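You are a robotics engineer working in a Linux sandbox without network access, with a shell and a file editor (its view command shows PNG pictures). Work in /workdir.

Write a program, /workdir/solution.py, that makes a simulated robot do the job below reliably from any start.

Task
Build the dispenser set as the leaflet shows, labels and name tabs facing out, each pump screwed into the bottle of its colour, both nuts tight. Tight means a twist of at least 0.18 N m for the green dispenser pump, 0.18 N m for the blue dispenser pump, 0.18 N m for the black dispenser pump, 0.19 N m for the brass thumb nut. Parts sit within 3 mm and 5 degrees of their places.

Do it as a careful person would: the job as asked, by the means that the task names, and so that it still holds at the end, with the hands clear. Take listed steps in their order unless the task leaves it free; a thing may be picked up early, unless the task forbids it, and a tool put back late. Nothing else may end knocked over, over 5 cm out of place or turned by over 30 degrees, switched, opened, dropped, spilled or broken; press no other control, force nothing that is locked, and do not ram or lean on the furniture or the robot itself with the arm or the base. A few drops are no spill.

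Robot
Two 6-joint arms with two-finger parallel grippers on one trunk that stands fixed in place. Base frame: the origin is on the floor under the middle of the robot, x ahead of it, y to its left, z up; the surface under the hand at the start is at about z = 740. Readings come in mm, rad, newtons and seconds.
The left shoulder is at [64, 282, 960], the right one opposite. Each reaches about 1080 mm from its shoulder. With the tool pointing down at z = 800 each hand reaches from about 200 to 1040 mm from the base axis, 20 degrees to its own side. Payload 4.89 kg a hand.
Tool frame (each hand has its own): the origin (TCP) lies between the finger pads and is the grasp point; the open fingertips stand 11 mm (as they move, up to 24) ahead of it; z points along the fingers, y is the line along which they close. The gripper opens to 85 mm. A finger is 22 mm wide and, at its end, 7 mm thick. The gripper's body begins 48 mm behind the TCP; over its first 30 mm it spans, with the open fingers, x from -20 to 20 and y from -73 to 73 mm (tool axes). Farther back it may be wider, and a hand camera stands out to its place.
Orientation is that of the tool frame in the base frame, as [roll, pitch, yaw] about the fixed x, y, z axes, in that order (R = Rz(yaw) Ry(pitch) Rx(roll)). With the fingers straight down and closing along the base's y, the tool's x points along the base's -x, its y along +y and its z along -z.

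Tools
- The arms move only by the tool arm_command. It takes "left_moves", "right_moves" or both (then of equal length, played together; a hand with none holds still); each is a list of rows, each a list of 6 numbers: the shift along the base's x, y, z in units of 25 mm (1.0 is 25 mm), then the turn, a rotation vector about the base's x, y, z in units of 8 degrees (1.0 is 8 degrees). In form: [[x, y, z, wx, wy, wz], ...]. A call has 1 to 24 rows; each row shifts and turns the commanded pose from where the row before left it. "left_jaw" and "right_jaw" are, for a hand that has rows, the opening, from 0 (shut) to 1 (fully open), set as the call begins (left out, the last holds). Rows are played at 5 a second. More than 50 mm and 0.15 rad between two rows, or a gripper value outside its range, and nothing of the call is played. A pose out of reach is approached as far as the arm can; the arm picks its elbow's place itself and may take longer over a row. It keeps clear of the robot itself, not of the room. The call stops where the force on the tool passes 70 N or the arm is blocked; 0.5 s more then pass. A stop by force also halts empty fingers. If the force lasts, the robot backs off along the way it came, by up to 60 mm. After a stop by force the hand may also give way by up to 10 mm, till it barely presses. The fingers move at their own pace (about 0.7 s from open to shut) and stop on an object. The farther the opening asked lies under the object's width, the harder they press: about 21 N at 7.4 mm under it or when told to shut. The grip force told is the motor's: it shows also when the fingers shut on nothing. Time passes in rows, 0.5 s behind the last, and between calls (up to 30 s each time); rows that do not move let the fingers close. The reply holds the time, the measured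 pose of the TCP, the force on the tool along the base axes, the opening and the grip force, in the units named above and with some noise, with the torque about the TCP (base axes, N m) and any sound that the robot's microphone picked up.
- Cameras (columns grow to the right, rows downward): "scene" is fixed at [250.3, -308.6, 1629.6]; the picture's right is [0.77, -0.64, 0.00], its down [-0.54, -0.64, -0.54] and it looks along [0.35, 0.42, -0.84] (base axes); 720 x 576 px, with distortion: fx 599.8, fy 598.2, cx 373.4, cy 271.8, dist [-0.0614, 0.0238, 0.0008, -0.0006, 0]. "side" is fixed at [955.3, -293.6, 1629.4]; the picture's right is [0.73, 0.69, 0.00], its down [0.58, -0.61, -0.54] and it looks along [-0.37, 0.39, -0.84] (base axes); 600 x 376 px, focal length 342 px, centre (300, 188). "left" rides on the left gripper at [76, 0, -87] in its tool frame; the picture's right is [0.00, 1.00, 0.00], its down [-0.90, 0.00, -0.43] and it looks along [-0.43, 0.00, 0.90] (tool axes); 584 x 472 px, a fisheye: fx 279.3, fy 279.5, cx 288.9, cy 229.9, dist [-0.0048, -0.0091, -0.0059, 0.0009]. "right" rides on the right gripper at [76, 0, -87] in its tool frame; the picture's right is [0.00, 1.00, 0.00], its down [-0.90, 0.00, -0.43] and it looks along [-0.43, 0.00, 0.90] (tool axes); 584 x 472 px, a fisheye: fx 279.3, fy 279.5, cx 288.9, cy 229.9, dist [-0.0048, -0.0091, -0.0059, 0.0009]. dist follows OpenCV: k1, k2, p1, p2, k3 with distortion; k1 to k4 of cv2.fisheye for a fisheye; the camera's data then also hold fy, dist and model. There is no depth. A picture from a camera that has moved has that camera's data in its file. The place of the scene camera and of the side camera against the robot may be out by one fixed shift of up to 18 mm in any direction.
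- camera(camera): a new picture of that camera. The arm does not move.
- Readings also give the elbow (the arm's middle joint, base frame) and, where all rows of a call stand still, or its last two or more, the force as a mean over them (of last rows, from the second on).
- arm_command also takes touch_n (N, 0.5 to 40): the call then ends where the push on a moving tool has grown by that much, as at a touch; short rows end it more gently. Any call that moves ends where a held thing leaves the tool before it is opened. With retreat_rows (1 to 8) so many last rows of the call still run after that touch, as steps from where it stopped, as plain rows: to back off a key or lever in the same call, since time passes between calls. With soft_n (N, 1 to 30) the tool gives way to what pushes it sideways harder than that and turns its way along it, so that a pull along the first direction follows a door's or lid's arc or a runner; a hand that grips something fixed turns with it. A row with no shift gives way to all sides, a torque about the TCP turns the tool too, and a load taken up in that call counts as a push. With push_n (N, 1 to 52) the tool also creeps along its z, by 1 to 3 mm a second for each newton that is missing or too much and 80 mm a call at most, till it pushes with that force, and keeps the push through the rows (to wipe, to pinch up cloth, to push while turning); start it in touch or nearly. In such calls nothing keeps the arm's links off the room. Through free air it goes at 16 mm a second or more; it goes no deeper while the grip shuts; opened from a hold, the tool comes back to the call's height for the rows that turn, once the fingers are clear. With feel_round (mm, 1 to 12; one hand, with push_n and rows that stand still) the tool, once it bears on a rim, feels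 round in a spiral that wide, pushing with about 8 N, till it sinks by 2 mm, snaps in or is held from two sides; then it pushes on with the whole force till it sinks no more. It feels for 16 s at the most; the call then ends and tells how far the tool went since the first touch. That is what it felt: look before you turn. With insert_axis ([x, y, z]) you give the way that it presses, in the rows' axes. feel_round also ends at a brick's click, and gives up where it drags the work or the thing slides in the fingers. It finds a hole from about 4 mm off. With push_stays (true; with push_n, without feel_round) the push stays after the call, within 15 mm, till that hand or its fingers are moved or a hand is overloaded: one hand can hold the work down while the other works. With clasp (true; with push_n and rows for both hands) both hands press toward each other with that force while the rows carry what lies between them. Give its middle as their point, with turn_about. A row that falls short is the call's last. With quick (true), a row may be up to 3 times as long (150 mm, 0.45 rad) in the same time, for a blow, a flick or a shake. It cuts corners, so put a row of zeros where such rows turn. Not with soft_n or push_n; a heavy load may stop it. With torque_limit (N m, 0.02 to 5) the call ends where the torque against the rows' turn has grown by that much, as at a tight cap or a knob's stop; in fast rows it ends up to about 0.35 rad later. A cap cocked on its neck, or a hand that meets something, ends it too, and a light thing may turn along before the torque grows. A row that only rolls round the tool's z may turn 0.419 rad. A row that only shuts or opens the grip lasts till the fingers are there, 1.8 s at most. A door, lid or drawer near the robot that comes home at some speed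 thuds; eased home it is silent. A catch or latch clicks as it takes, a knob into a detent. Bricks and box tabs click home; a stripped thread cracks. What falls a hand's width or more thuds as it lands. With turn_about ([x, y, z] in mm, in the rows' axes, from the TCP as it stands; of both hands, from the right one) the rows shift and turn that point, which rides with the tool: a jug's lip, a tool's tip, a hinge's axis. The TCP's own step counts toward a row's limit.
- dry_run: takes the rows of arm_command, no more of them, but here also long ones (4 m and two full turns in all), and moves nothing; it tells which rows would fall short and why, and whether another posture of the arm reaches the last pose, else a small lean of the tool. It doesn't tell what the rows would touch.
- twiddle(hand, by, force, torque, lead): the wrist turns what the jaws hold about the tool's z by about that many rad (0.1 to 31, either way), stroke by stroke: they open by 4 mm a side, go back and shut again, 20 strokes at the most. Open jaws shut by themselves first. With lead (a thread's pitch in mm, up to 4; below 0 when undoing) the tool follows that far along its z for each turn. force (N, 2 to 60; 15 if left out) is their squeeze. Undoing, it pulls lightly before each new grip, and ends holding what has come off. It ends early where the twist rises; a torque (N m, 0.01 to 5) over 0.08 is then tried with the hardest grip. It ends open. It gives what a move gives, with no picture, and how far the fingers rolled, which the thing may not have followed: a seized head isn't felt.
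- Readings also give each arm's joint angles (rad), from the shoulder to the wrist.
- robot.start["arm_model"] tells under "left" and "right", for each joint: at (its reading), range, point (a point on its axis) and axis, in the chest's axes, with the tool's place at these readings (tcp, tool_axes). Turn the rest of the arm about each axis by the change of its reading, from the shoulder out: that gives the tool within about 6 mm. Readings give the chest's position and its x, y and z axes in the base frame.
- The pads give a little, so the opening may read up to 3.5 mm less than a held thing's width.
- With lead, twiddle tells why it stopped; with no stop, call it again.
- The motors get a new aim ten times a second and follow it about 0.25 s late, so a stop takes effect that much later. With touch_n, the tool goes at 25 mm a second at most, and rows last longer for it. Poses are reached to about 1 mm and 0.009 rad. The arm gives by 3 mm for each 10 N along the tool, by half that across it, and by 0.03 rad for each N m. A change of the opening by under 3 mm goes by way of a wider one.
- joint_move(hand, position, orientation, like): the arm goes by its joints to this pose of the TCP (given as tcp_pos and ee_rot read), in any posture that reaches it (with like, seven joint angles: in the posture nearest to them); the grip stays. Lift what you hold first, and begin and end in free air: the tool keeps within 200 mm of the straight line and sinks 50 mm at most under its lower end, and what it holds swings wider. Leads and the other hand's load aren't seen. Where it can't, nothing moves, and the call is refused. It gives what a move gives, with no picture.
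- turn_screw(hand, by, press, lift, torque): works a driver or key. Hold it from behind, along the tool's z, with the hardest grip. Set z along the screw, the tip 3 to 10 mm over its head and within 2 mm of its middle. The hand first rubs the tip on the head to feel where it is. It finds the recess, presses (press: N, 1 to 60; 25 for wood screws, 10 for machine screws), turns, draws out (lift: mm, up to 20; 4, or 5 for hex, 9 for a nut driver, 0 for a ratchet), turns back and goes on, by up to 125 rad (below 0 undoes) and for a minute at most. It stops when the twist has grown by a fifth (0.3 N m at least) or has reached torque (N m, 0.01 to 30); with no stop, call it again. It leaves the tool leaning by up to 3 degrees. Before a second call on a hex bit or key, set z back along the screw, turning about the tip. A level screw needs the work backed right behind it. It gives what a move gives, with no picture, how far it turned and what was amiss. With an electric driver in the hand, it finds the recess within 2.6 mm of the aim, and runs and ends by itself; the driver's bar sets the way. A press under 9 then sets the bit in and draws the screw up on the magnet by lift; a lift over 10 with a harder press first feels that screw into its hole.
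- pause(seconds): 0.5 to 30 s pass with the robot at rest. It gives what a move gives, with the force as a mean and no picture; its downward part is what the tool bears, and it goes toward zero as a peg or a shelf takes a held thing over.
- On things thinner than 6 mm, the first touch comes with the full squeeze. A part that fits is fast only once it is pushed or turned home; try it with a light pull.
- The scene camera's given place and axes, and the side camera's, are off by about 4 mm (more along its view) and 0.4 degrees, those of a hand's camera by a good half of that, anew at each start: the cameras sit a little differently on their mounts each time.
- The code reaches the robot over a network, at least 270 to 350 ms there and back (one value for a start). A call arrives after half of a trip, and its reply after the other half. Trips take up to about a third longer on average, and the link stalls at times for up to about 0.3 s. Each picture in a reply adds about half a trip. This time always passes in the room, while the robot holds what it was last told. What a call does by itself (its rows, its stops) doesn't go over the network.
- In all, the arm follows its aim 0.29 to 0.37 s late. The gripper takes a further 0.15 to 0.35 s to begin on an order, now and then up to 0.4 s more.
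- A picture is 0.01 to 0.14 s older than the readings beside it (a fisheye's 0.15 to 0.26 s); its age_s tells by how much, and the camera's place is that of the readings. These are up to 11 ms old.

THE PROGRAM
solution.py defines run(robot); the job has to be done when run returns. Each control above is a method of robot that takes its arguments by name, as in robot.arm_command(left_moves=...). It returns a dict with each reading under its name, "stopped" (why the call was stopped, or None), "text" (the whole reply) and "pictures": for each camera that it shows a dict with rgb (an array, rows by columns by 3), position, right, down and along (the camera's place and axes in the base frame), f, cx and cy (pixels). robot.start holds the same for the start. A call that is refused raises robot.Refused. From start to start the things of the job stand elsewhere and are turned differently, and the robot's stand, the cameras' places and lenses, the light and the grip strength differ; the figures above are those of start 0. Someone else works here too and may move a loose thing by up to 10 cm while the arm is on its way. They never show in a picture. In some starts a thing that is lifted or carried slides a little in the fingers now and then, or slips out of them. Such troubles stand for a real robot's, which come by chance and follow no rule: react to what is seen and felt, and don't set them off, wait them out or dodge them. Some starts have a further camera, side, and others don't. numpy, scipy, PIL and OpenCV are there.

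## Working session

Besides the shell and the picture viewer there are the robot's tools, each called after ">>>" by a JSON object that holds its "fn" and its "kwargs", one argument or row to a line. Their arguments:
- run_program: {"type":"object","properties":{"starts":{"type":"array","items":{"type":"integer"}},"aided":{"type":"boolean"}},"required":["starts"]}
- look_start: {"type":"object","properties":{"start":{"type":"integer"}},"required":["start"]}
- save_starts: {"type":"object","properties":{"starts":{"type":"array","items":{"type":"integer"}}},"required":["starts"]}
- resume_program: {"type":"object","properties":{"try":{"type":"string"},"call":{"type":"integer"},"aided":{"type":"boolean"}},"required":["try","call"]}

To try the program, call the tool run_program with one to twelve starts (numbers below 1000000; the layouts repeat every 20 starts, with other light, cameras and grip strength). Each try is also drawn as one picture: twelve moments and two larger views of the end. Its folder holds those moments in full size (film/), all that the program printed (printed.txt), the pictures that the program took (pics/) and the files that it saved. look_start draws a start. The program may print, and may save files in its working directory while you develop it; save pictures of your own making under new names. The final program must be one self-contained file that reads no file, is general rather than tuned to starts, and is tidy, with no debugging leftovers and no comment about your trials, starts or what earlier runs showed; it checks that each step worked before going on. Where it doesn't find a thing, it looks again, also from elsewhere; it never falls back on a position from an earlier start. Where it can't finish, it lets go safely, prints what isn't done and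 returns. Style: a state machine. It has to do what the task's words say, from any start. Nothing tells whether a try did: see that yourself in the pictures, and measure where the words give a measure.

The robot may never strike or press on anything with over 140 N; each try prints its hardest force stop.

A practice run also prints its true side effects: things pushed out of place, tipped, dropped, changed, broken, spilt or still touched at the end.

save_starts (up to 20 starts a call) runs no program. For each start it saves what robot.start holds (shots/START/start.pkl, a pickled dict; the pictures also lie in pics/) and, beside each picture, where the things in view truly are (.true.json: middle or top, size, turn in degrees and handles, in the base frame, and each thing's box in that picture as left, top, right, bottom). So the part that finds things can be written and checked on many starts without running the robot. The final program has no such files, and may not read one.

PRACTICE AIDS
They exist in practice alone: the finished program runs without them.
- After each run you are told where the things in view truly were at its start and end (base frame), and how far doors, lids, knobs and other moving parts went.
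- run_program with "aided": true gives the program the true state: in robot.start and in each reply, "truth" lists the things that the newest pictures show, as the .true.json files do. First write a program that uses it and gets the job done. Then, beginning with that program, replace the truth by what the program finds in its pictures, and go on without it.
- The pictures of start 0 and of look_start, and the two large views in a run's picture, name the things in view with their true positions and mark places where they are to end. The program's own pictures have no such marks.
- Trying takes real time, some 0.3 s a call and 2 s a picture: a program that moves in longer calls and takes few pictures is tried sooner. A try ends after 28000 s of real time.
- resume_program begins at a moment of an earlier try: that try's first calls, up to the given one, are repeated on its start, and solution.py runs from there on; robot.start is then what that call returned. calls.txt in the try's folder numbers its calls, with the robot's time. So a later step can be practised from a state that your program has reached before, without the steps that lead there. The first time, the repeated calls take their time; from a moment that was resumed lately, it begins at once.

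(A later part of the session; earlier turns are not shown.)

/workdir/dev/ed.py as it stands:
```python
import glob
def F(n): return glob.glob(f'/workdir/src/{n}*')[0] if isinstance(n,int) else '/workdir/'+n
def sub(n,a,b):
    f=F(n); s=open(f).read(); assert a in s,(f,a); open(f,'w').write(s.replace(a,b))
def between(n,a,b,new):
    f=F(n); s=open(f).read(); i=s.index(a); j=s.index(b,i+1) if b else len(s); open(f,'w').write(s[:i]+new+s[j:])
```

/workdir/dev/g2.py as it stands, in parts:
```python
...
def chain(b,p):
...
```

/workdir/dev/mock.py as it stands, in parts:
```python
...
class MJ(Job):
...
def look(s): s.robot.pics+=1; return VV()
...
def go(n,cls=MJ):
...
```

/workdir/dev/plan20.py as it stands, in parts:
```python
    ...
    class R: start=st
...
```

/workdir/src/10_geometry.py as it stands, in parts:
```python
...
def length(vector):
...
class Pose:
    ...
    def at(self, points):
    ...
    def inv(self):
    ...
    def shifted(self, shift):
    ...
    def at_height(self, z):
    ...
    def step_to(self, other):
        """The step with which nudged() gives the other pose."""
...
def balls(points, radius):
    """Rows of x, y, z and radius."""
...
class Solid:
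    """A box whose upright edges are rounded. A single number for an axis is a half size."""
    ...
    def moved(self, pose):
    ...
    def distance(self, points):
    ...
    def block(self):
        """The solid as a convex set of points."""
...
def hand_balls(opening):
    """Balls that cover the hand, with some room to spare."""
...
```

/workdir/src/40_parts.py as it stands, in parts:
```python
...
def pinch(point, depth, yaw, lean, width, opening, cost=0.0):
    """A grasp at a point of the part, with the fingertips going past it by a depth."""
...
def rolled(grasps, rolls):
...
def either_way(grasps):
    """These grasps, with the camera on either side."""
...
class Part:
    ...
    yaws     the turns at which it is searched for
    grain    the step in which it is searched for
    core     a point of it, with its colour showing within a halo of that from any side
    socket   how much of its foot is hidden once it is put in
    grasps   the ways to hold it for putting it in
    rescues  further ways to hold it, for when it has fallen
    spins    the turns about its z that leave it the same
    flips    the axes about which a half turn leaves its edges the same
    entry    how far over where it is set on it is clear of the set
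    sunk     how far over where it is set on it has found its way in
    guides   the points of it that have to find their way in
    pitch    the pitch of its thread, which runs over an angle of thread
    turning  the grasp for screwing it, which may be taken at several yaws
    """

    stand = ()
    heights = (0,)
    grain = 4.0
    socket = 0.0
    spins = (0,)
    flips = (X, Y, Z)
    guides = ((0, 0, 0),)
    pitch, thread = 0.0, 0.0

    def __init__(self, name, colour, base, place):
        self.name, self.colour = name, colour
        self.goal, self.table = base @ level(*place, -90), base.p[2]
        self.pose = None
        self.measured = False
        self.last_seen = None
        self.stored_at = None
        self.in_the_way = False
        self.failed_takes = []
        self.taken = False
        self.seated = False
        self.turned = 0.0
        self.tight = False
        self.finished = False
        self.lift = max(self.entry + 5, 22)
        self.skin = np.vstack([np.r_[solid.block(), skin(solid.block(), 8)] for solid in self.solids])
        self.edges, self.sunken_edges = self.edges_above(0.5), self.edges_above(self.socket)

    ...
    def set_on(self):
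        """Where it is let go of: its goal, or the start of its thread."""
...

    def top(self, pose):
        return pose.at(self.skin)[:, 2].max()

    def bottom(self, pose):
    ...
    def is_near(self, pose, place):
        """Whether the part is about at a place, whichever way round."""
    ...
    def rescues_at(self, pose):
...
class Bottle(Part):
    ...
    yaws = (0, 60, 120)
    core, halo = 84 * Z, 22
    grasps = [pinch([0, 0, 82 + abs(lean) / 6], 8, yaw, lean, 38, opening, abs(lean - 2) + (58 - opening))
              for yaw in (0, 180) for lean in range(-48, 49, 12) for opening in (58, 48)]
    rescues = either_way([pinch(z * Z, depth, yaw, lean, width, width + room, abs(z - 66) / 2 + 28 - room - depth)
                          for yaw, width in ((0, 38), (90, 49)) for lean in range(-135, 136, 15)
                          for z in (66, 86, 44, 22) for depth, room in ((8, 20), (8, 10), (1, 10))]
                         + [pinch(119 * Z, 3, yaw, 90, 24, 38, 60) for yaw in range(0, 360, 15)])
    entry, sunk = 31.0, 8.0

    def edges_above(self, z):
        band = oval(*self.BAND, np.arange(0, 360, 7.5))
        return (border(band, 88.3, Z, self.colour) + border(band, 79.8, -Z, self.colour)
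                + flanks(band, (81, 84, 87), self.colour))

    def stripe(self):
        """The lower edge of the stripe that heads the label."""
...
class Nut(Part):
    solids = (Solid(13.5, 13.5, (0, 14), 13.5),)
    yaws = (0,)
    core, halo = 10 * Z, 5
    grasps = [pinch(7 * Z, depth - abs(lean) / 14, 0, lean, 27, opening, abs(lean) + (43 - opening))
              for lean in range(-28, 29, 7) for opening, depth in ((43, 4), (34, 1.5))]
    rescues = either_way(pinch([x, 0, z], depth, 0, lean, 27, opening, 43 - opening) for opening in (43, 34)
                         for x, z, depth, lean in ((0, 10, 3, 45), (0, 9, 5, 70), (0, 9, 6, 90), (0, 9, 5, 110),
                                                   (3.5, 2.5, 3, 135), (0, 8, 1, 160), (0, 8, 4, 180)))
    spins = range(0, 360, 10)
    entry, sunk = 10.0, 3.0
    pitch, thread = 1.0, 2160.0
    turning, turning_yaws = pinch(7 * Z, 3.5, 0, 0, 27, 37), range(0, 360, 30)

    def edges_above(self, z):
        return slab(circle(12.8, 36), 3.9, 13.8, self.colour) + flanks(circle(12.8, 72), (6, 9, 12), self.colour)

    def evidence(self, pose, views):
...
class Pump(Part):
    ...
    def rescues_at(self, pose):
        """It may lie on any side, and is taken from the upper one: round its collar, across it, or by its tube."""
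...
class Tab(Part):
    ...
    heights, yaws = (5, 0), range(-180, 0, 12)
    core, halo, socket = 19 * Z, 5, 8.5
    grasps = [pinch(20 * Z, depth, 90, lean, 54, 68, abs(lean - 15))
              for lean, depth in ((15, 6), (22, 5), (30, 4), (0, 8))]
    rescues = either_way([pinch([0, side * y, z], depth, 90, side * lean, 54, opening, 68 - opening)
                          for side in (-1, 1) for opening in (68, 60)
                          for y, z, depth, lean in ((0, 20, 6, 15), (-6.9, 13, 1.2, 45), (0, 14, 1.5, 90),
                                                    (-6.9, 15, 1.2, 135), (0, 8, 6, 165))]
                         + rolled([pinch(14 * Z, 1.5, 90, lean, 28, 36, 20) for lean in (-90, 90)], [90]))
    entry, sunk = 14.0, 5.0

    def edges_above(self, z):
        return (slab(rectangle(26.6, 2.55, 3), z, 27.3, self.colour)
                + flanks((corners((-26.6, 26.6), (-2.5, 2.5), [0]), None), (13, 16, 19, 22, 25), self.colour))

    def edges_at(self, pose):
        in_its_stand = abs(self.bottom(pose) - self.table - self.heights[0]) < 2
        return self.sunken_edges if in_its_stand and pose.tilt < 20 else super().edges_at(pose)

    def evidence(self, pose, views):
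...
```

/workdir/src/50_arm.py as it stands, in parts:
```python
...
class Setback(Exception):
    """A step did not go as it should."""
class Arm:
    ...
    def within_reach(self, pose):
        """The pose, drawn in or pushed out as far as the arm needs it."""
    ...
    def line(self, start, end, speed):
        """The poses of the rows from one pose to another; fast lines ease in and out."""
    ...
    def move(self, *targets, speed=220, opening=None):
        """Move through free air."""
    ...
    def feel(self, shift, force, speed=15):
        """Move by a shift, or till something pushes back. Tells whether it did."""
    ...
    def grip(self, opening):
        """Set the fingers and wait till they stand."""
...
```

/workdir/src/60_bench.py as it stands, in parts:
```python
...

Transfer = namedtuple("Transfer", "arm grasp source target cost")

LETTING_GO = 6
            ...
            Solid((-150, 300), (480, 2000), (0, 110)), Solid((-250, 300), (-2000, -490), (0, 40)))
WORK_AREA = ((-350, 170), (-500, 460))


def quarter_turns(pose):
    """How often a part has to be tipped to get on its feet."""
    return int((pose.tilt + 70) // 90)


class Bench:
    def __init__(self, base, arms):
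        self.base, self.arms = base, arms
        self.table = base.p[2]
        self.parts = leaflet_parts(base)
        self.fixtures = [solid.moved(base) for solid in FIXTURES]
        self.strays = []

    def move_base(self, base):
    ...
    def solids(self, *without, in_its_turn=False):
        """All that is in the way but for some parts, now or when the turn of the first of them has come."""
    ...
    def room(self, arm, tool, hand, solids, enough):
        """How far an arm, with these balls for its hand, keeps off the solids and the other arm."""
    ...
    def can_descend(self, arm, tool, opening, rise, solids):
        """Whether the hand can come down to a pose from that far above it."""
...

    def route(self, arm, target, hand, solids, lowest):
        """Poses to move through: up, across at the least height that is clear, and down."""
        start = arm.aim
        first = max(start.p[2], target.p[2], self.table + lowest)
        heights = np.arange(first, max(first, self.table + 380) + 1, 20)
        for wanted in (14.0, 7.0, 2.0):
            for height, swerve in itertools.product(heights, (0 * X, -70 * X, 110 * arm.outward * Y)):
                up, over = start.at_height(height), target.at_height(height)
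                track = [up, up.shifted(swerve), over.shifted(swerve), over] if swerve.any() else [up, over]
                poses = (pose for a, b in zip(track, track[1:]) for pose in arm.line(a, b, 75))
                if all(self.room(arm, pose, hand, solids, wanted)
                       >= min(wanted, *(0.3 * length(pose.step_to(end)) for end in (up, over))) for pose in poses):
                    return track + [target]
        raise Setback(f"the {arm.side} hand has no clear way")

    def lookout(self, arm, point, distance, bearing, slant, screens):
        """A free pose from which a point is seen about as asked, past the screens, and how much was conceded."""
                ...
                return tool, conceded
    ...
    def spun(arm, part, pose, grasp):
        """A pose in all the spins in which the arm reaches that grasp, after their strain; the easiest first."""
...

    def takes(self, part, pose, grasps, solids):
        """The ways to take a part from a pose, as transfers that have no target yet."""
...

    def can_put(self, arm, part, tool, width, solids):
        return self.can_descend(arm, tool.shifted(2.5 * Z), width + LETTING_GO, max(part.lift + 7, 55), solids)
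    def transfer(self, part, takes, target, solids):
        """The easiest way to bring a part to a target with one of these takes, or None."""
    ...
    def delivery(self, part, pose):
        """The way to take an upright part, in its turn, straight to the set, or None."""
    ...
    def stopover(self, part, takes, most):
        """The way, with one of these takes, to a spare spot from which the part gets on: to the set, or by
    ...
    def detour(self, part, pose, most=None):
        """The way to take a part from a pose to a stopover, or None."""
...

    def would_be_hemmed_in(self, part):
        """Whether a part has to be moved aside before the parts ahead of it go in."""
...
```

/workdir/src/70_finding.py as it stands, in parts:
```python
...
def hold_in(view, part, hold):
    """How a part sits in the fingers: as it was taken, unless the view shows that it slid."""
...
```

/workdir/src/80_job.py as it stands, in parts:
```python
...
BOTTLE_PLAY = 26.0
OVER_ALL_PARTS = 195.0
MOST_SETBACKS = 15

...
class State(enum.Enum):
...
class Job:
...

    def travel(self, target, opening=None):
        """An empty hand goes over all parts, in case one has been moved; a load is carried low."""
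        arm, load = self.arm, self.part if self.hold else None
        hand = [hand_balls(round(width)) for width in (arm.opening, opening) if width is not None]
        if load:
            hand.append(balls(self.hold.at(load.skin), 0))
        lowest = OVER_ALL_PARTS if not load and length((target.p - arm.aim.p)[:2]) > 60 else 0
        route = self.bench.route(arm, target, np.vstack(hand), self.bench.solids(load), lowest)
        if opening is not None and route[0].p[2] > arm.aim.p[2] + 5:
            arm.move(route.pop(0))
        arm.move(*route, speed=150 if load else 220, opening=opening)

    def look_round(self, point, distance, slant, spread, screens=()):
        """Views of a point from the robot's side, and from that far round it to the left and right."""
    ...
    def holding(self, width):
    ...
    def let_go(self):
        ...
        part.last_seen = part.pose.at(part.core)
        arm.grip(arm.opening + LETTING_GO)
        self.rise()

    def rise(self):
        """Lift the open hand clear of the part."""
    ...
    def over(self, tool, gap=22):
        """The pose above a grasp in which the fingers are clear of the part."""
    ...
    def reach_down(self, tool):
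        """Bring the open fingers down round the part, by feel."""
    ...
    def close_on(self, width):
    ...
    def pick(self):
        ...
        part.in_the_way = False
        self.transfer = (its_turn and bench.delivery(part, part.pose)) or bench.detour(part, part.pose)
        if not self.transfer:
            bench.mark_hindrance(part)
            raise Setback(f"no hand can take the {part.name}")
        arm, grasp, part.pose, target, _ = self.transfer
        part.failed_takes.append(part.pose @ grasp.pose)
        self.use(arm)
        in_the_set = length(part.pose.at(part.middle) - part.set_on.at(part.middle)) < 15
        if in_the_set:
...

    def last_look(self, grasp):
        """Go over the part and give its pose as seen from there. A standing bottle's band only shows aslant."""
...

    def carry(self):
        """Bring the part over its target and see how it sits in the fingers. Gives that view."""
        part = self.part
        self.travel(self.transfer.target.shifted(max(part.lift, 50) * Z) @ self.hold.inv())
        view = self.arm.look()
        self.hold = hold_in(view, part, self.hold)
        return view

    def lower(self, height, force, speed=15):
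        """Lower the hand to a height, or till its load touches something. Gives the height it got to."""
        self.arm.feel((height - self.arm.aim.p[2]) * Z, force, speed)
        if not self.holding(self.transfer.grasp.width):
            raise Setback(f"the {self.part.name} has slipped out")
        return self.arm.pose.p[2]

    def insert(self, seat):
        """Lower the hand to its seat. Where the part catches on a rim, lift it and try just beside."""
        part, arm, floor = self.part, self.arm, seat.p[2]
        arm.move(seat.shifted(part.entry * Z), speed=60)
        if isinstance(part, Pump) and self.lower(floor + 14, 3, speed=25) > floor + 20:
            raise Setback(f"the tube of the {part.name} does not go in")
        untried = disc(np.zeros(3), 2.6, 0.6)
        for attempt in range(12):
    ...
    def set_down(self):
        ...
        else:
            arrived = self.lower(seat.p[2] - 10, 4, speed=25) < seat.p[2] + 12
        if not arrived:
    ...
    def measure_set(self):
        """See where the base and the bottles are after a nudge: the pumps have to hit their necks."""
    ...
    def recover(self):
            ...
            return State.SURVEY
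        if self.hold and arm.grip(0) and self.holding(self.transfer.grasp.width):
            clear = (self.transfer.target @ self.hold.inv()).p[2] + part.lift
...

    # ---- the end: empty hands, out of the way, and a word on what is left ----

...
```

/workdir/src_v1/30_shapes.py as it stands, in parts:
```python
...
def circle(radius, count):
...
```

View /workdir/v/a.png

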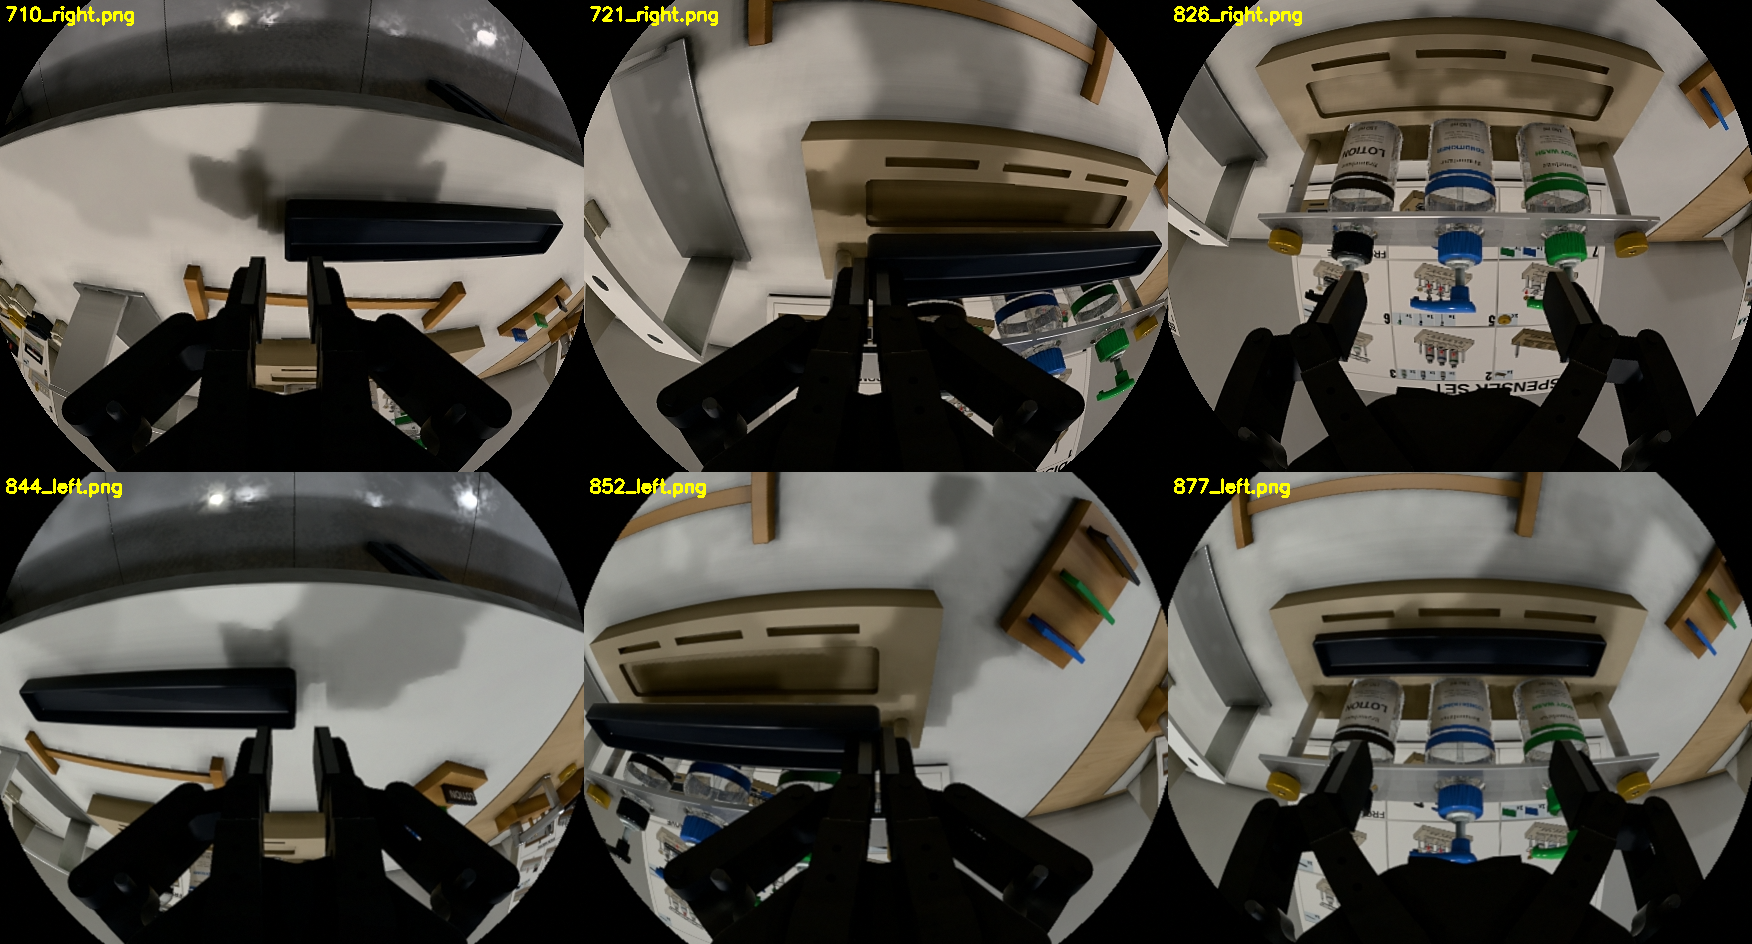

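```bash
cd /workdir && rm -rf src_v2 && cp -r src src_v2 && cd dev && python3 - <<'E'
from ed import *
# ---- parts
sub(40,"""    entry    how far over where it is set on it is clear of the set
""","""    sag      how far it can slide down in the fingers and still be held
    entry    how far over where it is set on it is clear of the set
""")
sub(40,"""    socket = 0.0
    spins""","""    socket = 0.0
    sag = 0.0
    spins""")
sub(40,"self.lift = max(self.entry + 5, 22)","self.lift = max(self.entry + 5 + self.sag, 22)")
sub(40,"    entry, sunk = 31.0, 8.0","    sag, entry, sunk = 32.0, 33.0, 8.0")
between(40,"    rescues = either_way(pinch([x, 0, z], depth, 0, lean, 27","    spins = range(0, 360, 10)",
"""    rescues = either_way([pinch([x, 0, z], depth, 0, lean, 27, opening, 43 - opening) for opening in (43, 34)
                          for x, z, depth, lean in ((0, 10, 3, 45), (0, 9, 5, 70), (0, 9, 6, 90), (0, 9, 5, 110),
                                                    (3.5, 2.5, 3, 135), (0, 8, 1, 160), (0, 8, 4, 180))]
                         + rolled([pinch(7 * Z, -2, 0, 90, 14, 21, 20), pinch(9 * Z, -8.5, 0, 90, 10, 22, 40)], [90]))
""")
sub(40,"""                         + rolled([pinch(14 * Z, 1.5, 90, lean, 28, 36, 20) for lean in (-90, 90)], [90]))
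""","""                         + rolled([pinch(14 * Z, 1.5, 90, lean, 28, 36, 20) for lean in (-90, 90)], [90])
                         + [pinch([x, 0, z], 0, 0, lean, 5, 16, 30) for x in (-17, 0, 17) for z in (9, 19)
                            for lean in range(0, 360, 45)])
""")
# ---- bench
sub(60,'Transfer = namedtuple("Transfer", "arm grasp source target cost")','''# way_in: from the grasp to where the hand comes down, if it has to go the rest along its fingers.
Transfer = namedtuple("Transfer", "arm grasp source target cost way_in")''')
sub(60,"""WORK_AREA = ((-350, 170), (-500, 460))
""","""WORK_AREA = ((-350, 170), (-500, 460))
WELL_ON_THE_TABLE = Solid((-270, 60), (-420, 380), 1000)
OVER_THE_SET = Solid((-105, 300), 160, 1000)

# Sideways shifts by which a way may leave its start, and from which it may come to its end.
DEPARTURES = (0 * X, -70 * X, -140 * X, -210 * X, 110 * Y, -110 * Y)
ARRIVALS = (0 * X, -70 * X, -140 * X, 110 * Y, -110 * Y, 110 * (Y - X), 110 * (-Y - X))
""")
between(60,"    def route(self","    def lookout",'''    def hazard(self, point):
        """How bad it would be to lose a load at a point: it is best carried low, over the open table."""
        point = self.base.inv().at(point)
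        return (point[2] + 20) * (1 + 2 * (OVER_THE_SET.distance(point) < 0)
                                  + np.clip(WELL_ON_THE_TABLE.distance(point) / 10, 0, 20))

    def route(self, arm, target, hand, solids, lowest, toll):
        """Poses to move through to a target, on the clear way whose poses cost the least toll."""
        start = arm.aim.at_height(max(arm.aim.p[2], lowest))
        end = target.at_height(start.p[2])
        firsts, lasts = ([pose] + list(filter(arm.reaches, map(pose.shifted, shifts[1:])))
                         for pose, shifts in ((start, DEPARTURES), (end, ARRIVALS)))
        squeeze = self.room(arm, start, hand, solids, 0)

        def is_clear(pose):
            to_start, to_target = (length(pose.step_to(tool.at_height(max(tool.p[2], pose.p[2]))))
                                   for tool in (start, target))
            needed = min(wanted, squeeze + 0.3 * to_start, 0.3 * to_target)
            return self.room(arm, arm.within_reach(pose), hand, solids, wanted) >= needed

        for wanted in (14.0, 7.0, 2.0):
            best, least = None, np.inf
            for first, last in itertools.product(firsts, lasts):
                best, least = self.stairs(arm, [start, first, last, end], is_clear, toll, least) or (best, least)
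                if best and not toll:
                    break
            if best:
                return best + [target]
        raise Setback(f"the {arm.side} hand has no clear way")

    def stairs(self, arm, track, is_clear, toll, most):
        """A level track, stepped up wherever it is blocked, and its toll. None if that gets too high or dear."""
        way, total, last = track[:1], 0.0, track[0]
        for a, b in zip(track, track[1:]):
            for pose in arm.line(a, b, 75):
                pose = pose.at_height(last.p[2])
                while not is_clear(pose):
                    pose = pose.shifted(20 * Z)
                    if pose.p[2] > self.table + 390 or not is_clear(last.at_height(pose.p[2])):
                        return None
                if pose.p[2] > last.p[2]:
                    way += [last, last.at_height(pose.p[2])]
                last, total = pose, total + (toll(pose) if toll else 0)
                if total > most:
                    return None
            way.append(b.at_height(last.p[2]))
        return way, total

''')
between(60,"    def takes(self","    def can_put",'''    def reachable(self, part, pose, grasps):
        """For each grasp and arm, the takes of a part from a pose that are within reach. They have no target yet."""
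        for grasp, arm in itertools.product(grasps, self.arms):
            yield [Transfer(arm, grasp, source, None, grasp.cost + strain + 20 * part.failures(source @ grasp.pose),
                            np.zeros(3)) for strain, source in self.spun(arm, part, pose, grasp)]

    def takes(self, part, pose, grasps, solids):
        """The takes in which the hand comes down on a part from above."""
        around, way_out = solids + [solid.moved(pose) for solid in part.solids], self.way_out(part, pose, solids)
        for takes in self.reachable(part, pose, grasps):
            for take in takes:
                tool = take.source @ take.grasp.pose
                if (self.can_descend(take.arm, tool, take.grasp.opening, part.lift + 40, around)
                        and all(self.can_put(take.arm, part, tool.shifted(share * way_out), take.grasp.width, solids)
                                for share in (1, 0.5) if way_out.any())):
                    yield take
                    break

    def tight_takes(self, part, solids):
        """The takes in which the hand goes into a tight spot along its fingers, brushing past things if need be."""
        around = solids + [solid.moved(part.pose) for solid in part.solids]
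        for take in itertools.chain(*self.reachable(part, part.pose, part.grasps + part.rescues_at(part.pose))):
            tool, hand = take.source @ take.grasp.pose, hand_balls(take.grasp.opening)
            way_in = -50 * tool.R[:, 2]
            gaps = (self.room(take.arm, tool.shifted(share * way_in), hand, around, 1) for share in (0, 0.2, 0.4, 0.7))
            gaps = list(itertools.takewhile(lambda gap: gap > -3.5, gaps))
            if len(gaps) == 4 and self.can_descend(take.arm, tool.shifted(way_in), take.grasp.opening, 90, around):
                yield take._replace(cost=take.cost - 30 * min(gaps), way_in=way_in)

''')
sub(60,"    def would_be_hemmed_in",'''    def extraction(self, part):
        """The way to draw a part out of a tight spot and to a stopover, or None."""
        return self.stopover(part, list(self.tight_takes(part, self.solids(part))), max(quarter_turns(part.pose), 1))

    def would_be_hemmed_in''')
sub(40,"    def top(self, pose):",'''    def failures(self, tool):
        """How often it could not be taken with the tool about there."""
        return sum(length(tool.step_to(failed)) < 25 for failed in self.failed_takes)

    def top(self, pose):''')
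# ---- job
between(80,"    def travel(self","    def look_round",'''    def travel(self, target, opening=None):
        """An empty hand goes over all parts, in case one has been moved."""
        arm, bench = self.arm, self.bench
        hand = np.vstack([hand_balls(round(width)) for width in (arm.opening, opening) if width is not None])
        lowest = max(target.p[2], bench.table + OVER_ALL_PARTS * (length((target.p - arm.aim.p)[:2]) > 60))
        route = bench.route(arm, target, hand, bench.solids(), lowest, None)
        rising = list(itertools.takewhile(lambda pose: length((pose.p - arm.aim.p)[:2]) < 0.01, route[:3]))
        if opening is not None and rising[-1].p[2] > arm.aim.p[2] + 5:
            arm.move(rising[-1])
            route = route[len(rising):]
        arm.move(*route, opening=opening)

''')
E
grep -n "set_nudged\|travel(" ../src/80*
```

```text
48:        self.set_nudged = False
71:            self.travel(self.arm.parking)
74:    def travel(self, target, opening=None):
94:                self.travel(tool, FULL_OPENING)
151:                self.travel(base @ viewpoint(np.array(point, float), *way), FULL_OPENING)
154:                self.travel(base @ Pose([x, y * arm.outward, z], pointing_down(yaw * arm.outward, lean)), 0)
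252:            self.travel(self.over(part.pose @ grasp.pose), grasp.opening)
273:            self.travel(over if aslant else self.over(Pose(part.pose.p, pointing_down(over.yaw + 180))), grasp.opening)
276:                self.travel(over)
279:            self.travel(over, grasp.opening)
295:        self.set_nudged = True
307:        self.travel(self.transfer.target.shifted(max(part.lift, 50) * Z) @ self.hold.inv())
365:        if self.set_nudged:
410:            self.set_nudged = False
469:        self.travel(self.over(self.wound_back()), part.turning.opening)
577:        self.travel(arm.parking)
607:        self.travel(arm.parking)
```

```bash
cd /workdir/dev && python3 - <<'E'
from ed import *
between(60,"    def route(self","    def lookout",'''    def route(self, arm, target, hand, solids, lowest, toll=lambda pose: 0):
        """Poses to move through to a target, on the clear way whose poses cost the least toll."""
        start = arm.aim.at_height(max(arm.aim.p[2], lowest))
        end = target.at_height(start.p[2])
        firsts, lasts = ([pose, *filter(arm.reaches, map(pose.shifted, shifts))]
                         for pose, shifts in ((start, DEPARTURES), (end, ARRIVALS)))

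        def raised(pose, wanted):
            """The pose, as much higher as it needs to keep off things. Near the way's ends less room will do."""
            for height in np.arange(pose.p[2], max(pose.p[2], self.table + 380) + 1, 20):
                pose, ends = pose.at_height(height), (tool.at_height(max(tool.p[2], height)) for tool in (start, target))
                needed = min(wanted, *(0.3 * length(pose.step_to(tool)) for tool in ends))
                if self.room(arm, arm.within_reach(pose), hand, solids, wanted) >= needed:
                    return pose
            return None

        for wanted in (14.0, 7.0, 2.0):
            best, least, lift = None, np.inf, functools.partial(raised, wanted=wanted)
            for first, last in itertools.product(firsts, lasts):
                if least > 0:
                    best, least = stairs(arm, [start, first, last, end], lift, toll, least) or (best, least)
            if best:
                return best + [target]
        raise Setback(f"the {arm.side} hand has no clear way")

''')
sub(60,"class Bench:",'''def stairs(arm, track, raised, toll, most):
    """A level track, stepped up wherever a pose has to be raised, and its toll. None if it is blocked or too dear."""
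    last, total = raised(track[0]) or track[0], 0.0
    way = [last]
    for a, b in zip(track, track[1:]):
        for pose in arm.line(a, b, 75):
            pose = raised(pose.at_height(last.p[2]))
            if not pose or total > most:
                return None
            if pose.p[2] > last.p[2]:
                way += [last, last.at_height(pose.p[2])]
            last, total = pose, total + toll(pose) * length(last.step_to(pose))
        way.append(b.at_height(last.p[2]))
    return (way, total) if total < most else None


class Bench:''')
sub(60,"DEPARTURES = (0 * X, ","DEPARTURES = (")
sub(60,"ARRIVALS = (0 * X, ","ARRIVALS = (")
between(80,"        route = bench.route(arm, target, hand, bench.solids(), lowest, None)","    def look_round",'''        route = bench.route(arm, target, hand, bench.solids(), lowest)
        if opening is not None and route[0].p[2] > arm.aim.p[2] + 5:
            arm.move(route.pop(0))
        arm.move(*route, opening=opening)

''')
between(80,"    def carry(self):","    def lower(",'''    def carry(self):
        """Bring the part over its target and see how it sits in the fingers. Gives that view."""
        arm, part, bench, hold = self.arm, self.part, self.bench, self.hold
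        sagged = hold.shifted(-part.sag * arm.aim.R[2])
        hand = np.vstack([hand_balls(round(arm.opening)), *(balls(way.at(part.skin), 0) for way in (hold, sagged))])
        lowest = arm.aim.p[2] + bench.table + OVER_FLAT_PARTS - part.bottom(arm.aim @ hold)
        target = self.transfer.target.shifted(max(part.lift, 50) * Z) @ hold.inv()
        arm.move(*bench.route(arm, target, hand, bench.solids(part), lowest,
                              lambda tool: bench.hazard(tool.at(hold.p))), speed=150)
        if not self.holding(self.transfer.grasp.width):
            raise Setback(f"the {part.name} has slipped")
        view = arm.look()
        self.hold = hold_in(view, part, hold)
        if length(hold.step_to(self.hold)[3:]) > 10:
            raise Setback(f"the {part.name} has swung in the fingers")
        return view

''')
sub(80,"OVER_ALL_PARTS = 195.0\n","OVER_FLAT_PARTS = 36.0\nOVER_ALL_PARTS = 195.0\n")
sub(80,"""        self.transfer = (its_turn and bench.delivery(part, part.pose)) or bench.detour(part, part.pose)
""","""        self.transfer = ((its_turn and bench.delivery(part, part.pose)) or bench.detour(part, part.pose)
                         or bench.extraction(part))
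""")
sub(80,"arm, grasp, part.pose, target, _ = self.transfer","arm, grasp, part.pose, target, _, way_in = self.transfer")
between(80,"        in_the_set = length(","    def last_look",'''        if length(part.pose.at(part.middle) - part.set_on.at(part.middle)) < 15 or way_in.any():
            self.travel(self.over((part.pose @ grasp.pose).shifted(way_in)), grasp.opening)
        else:
            part.pose = self.last_look(grasp)
        tool = part.pose @ grasp.pose
        arm.move(self.over(tool.shifted(way_in), 10), speed=60)
        if way_in.any():
            self.reach_down(tool.shifted(way_in))
        self.reach_down(tool)
        self.close_on(grasp.width)
        self.hold = grasp.pose.inv().shifted(arm.pose.step_to(tool)[:3] * [1, 0, 1])
        part.taken, part.measured, part.failed_takes = True, False, []
        for shift in (way_in, bench.way_out(part, part.pose.shifted(way_in), bench.solids(part))):
            if shift.any():
                arm.feel(shift, 5, speed=25)
        arm.move(arm.aim.at_height(max(tool.p[2] + part.lift, arm.aim.p[2])), speed=60)
        return State.PLACE if part.is_near(target, part.set_on) else State.SET_DOWN

''')
sub(80,"""        arm.move(seat.shifted(part.entry * Z), speed=60)
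        if isinstance(part, Pump) and self.lower(floor + 14, 3, speed=25) > floor + 20:
            raise Setback(f"the tube of the {part.name} does not go in")
""","""        arm.move(seat.at_height(arm.aim.p[2] - 4), speed=60)
        rim = floor + (14 if isinstance(part, Pump) else part.entry)
        if self.lower(rim, 3, speed=25) > rim + 6:
            raise Setback(f"the {part.name} meets something on its way in")
""")
sub(80,"""        arm.grip(arm.opening + LETTING_GO)
        self.rise()

    def rise""","""        arm.grip(arm.opening + LETTING_GO)
        self.rise()

    def rise""")
between(80,"        if self.hold and arm.grip(0) and self.holding(","    # ---- the end",'''        if self.hold and arm.grip(0) > 1:
            return self.keep_load()
        if self.hold:
            part.pose, part.last_seen, self.hold = None, (arm.pose @ self.hold).at(part.core), None
        part.measured = False
        arm.grip(arm.opening + LETTING_GO)
        arm.feel(-45 * arm.aim.R[:, 2], 10, speed=25)
        self.travel(arm.parking)
        if self.setbacks[part] % 3 == 1 or self.set_nudged:
            self.measure_set()
        return State.CHOOSE

    def keep_load(self):
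        """The part is still in the fingers, maybe only just. Have it set down, if there is a spot for it."""
        arm, part, take = self.arm, self.part, self.transfer
        if not self.holding(take.grasp.width):
            self.hold = self.hold.shifted(-part.sag * arm.aim.R[2])
        clear = (take.target @ self.hold.inv()).p[2] + part.lift
        arm.move(arm.aim.at_height(max(clear, arm.aim.p[2] + 5)), speed=40)
        take = take._replace(grasp=take.grasp._replace(pose=self.hold.inv(), width=round(arm.opening)))
        self.transfer = self.bench.stopover(part, [take], max(quarter_turns(take.target), 1)) or take
        return State.PLACE if part.is_near(self.transfer.target, part.set_on) else State.SET_DOWN

''')
sub(80,"arrived = self.lower(seat.p[2] - 10, 4, speed=25) < seat.p[2] + 12","arrived = self.lower(seat.p[2] - 10 - part.sag, 4, speed=25) < seat.p[2] + 12 + part.sag / 2")
E
cd /workdir; export OMP_NUM_THREADS=1 OPENBLAS_NUM_THREADS=1; cat dev/core.py; (python3 dev/mock.py 0 1 2 3 4 5 6 7 8 9 > /tmp/m1.txt 2>&1 &  python3 dev/mock.py 10 11 12 13 14 15 16 17 18 19 > /tmp/m2.txt 2>&1; wait); cat /tmp/m1.txt /tmp/m2.txt | grep -v "is built"
```

```text
import glob,pickle,sys,time
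for _f in sorted(glob.glob('/workdir/src/*.py')): exec(compile(open(_f).read(),_f,'exec'))
from vw import load,mont
np.set_printoptions(precision=2,suppress=True,linewidth=160)
def toolof(r,h): return Pose(r[h+'_tcp_pos'],Rotation.from_euler('xyz',r[h+'_ee_rot']).as_matrix())
def mkview(P,M): 
    h=P['cam']; v=View(P,M[h],toolof(P['read'],h),P['read'][h+'_width']); v.P=P; return v
def disp(v): return np.clip(v.rgb*190,0,255).astype(np.uint8)
def draw(v,items=(),fits=(),box=None,s=2):
    im=disp(v); im[v.sight==0]=im[v.sight==0]//2+np.array([40,0,40],np.uint8)
    x0,y0=0,0
    if box is not None:
        c=v.project(np.array(box[0],float)); w=box[1]; x0,y0=int(c[0]-w),int(c[1]-w)
        im=cv2.warpAffine(im,np.float32([[1,0,-x0],[0,1,-y0]]),(2*w,2*w))
    im=cv2.resize(im,None,fx=s,fy=s,interpolation=cv2.INTER_CUBIC)
    def pt(p,c):
        for u in p: cv2.circle(im,tuple(int(round(a)) for a in (u-[x0,y0]+.5)*s-.5),1 if s>1 else 0,c,-1)
    for e,pose in items:
        pt(v.project(pose.at(e.point[e.showing(pose.inv().at(v.pose.p))])),(255,0,0))
    for f in fits:
        for m in f.matches:
            if m.view is v: pt(m.target,(0,255,255))
    return im
def plane(v,o,a,b,w,h,res,oo=(0,0),sg=(1,1),step=10,gain=1):
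    from cam import grid
    i,j=np.meshgrid((np.arange(int(w/res))*res-w/2),(np.arange(int(h/res))*res-h/2))
    P=np.array(o,float)+i[...,None]*np.array(a,float)+j[...,None]*np.array(b,float)
    return grid(sample(disp(v),v.project(P),cv2.INTER_CUBIC),w,h,res,step,gain,oo,sg)
   SLOW CHOOSE blue bottle 5
0 bot:L2 bot:L2 nut:R7* bot:L2 bar:R0 nut:L0 nut:R0 pum:R0 pum:R0 pum:R12 tro:R0 tab:L15 tab:L15 tab:L15 420 3499 117 46s
1 bot:L2 bot:L2 bot:R2 bar:L0 nut:L0 nut:L0 pum:R0 pum:R0 pum:R0 tro:L0 tab:L15 tab:L15 tab:L15 403 3202 112 35s
2 bot:L2 bot:L2 bot:L2 bar:L0 nut:L0 nut:R0 pum:R0 pum:R0 pum:R12 tro:R0 tab:L15 tab:L15 tab:L15 402 3249 112 34s
3 bot:L2 bot:L2 bot:L2 bar:L0 nut:L0 nut:R0 pum:R12 pum:L0 pum:R32 tro:L0 tab:L15 tab:L15 tab:L15 401 3197 112 34s
4 bot:L2 bot:L2 bot:L2 bar:R0 nut:L0 nut:R0 pum:L0 pum:L0 pum:L0 tro:L0 tab:L15 tab:L15 tab:L15 405 3222 112 34s
5 bot:L2 bot:L2 bot:L2 bar:R0 nut:L0 nut:R0 pum:R0 pum:L0 pum:R0 tro:R0 tab:L15 tab:L15 tab:L15 403 3279 112 35s
6 bot:L2 bot:L2 bot:L2 bar:L0 nut:L0 nut:R0 pum:R0 pum:R0 pum:R12 tro:L0 tab:L15 tab:L7 tab:L15 401 3182 112 36s
7 bot:L2* bot:R2 bot:R2 bot:L2 bar:R0 nut:R0 nut:R0 pum:R0 pum:R0 pum:R0 tro:R0 tab:R15 tab:L15 tab:L15 420 3451 117 39s
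8 bot:R2 bot:L10 bot:L2 bar:R0 nut:L0 nut:R0 pum:R0 pum:R0 pum:R0 tro:R0 tab:R15 tab:L15 tab:L15 406 3289 112 39s
9 bot:L2 bot:L2 bot:L2 bar:R0 nut:L0 nut:L0 pum:R0 pum:L0 pum:R0 tro:L0 tab:L15 tab:L15 tab:L15 404 3276 112 39s
10 bot:L2 bot:L2 bot:L2 bar:L0 nut:L0 nut:L0 pum:R0 pum:R0 pum:R12 tro:L0 tab:L15 tab:L15 tab:L15 403 3190 112 37s
11 bot:R2 bot:L2 bot:R2 bar:L0 nut:R0 nut:L0 pum:R0 pum:R0 pum:R0 tro:L0 tab:L15 tab:L15 tab:L15 410 3340 112 35s
12 bot:R10 bot:L14 bot:L2 bar:R0 nut:R14 nut:R0 pum:R0 pum:R12 pum:R22 tro:R0 tab:R15 tab:L15 tab:L15 410 3393 112 36s
13 bot:L2 bot:L2 bot:L2 bar:R0 nut:L0 nut:L0 pum:R0 pum:L0 pum:R0 tro:L0 tab:L15 tab:L15 tab:L15 405 3269 112 40s
14 bot:L2 bot:L2 bot:L2 bar:L0 nut:R7 nut:R0 pum:R0 pum:R0 pum:R0 tro:L0 tab:R15 tab:L15 tab:L15 403 3224 112 36s
15 bot:L2 bot:L2 bot:L2 bar:R0 nut:L0 nut:R0 pum:R0 pum:R0 pum:R12 tro:R0 tab:R15 tab:R15 tab:R15 406 3279 112 34s
16 bot:L2 bot:L2 bot:L2 bar:L0 nut:L0 nut:R0 pum:R0 pum:R0 pum:R0 tro:L0 tab:L15 tab:L15 tab:L15 400 3150 112 35s
17 bot:L2 bot:L2 bot:L2 bar:L0 nut:L0 nut:R0 pum:R0 pum:L12 pum:R22 tro:R0 tab:L15 tab:L15 tab:L15 405 3316 112 37s
18 bot:L2 bot:L2 bot:L2 bar:R0 nut:L0 nut:R0 pum:L0 pum:L0 pum:R12 tro:R0 tab:L15 tab:L15 tab:L15 406 3276 112 40s
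19 bot:L12 bot:L2 bot:L2 bar:R0 nut:R0 nut:R0 pum:R0 pum:R0 pum:R0 tro:R0 tab:R15 tab:L15 tab:L15 399 3190 112 38s
```

```bash
cd /workdir && cat > dev/rv.py <<'E'
from mock import *
ims=[]
class RJ(MJ):
    def carry(s):
        if not hasattr(s,'im'):
            s.im=np.full((560,1000,3),255,np.uint8); ims.append(s.im)
            for so in s.bench.solids()[1:]:
                if so.half.max()<400: cv2.polylines(s.im,[cv2.convexHull(s.px(so.block()))],True,(150,150,150),1)
            cv2.line(s.im,(0,523),(1000,523),(0,0,0))
        pl=s.arm.play
        def play(poses,*a,**k):
            for p in poses:
                c=p.at(s.hold.p); h=s.part.bottom(p@s.hold)-740
                col=cv2.applyColorMap(np.uint8([[min(h*1.3,255)]]),cv2.COLORMAP_JET)[0,0]
                cv2.circle(s.im,tuple(s.px(c[None])[0].tolist()),4 if isinstance(s.part,Nut) else 2,col.tolist(),-1)
            cv2.polylines(s.im,[s.px(np.array([p.at(s.hold.p) for p in poses]))],False,{Nut:(0,160,220),Pump:(0,0,200),Bottle:(0,150,0)}.get(type(s.part),(90,90,90)),1)
            return pl(poses,*a,**k)
        s.arm.play=play
        try: return super().carry()
        finally: del s.arm.play
    def px(s,P):
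        q=s.bench.base.inv().at(P); return np.c_[500-q[:,1],200-q[:,0]].astype(np.int32)
for n in map(int,sys.argv[1:]): go(n,RJ)
cv2.imwrite('v/a.png',np.vstack([np.hstack(ims[i:i+2]) for i in range(0,len(ims),2)]))
E
export OMP_NUM_THREADS=1 OPENBLAS_NUM_THREADS=1; python3 dev/rv.py 7 9 2 4
```

```text
The dispenser set is built.
7 bot:L2* bot:R2 bot:R2 bot:L2 bar:R0 nut:R0 nut:R0 pum:R0 pum:R0 pum:R0 tro:R0 tab:R15 tab:L15 tab:L15 420 3451 117 38s
The dispenser set is built.
9 bot:L2 bot:L2 bot:L2 bar:R0 nut:L0 nut:L0 pum:R0 pum:L0 pum:R0 tro:L0 tab:L15 tab:L15 tab:L15 404 3276 112 36s
The dispenser set is built.
2 bot:L2 bot:L2 bot:L2 bar:L0 nut:L0 nut:R0 pum:R0 pum:R0 pum:R12 tro:R0 tab:L15 tab:L15 tab:L15 402 3249 112 33s
The dispenser set is built.
4 bot:L2 bot:L2 bot:L2 bar:R0 nut:L0 nut:R0 pum:L0 pum:L0 pum:L0 tro:L0 tab:L15 tab:L15 tab:L15 405 3222 112 33s
```

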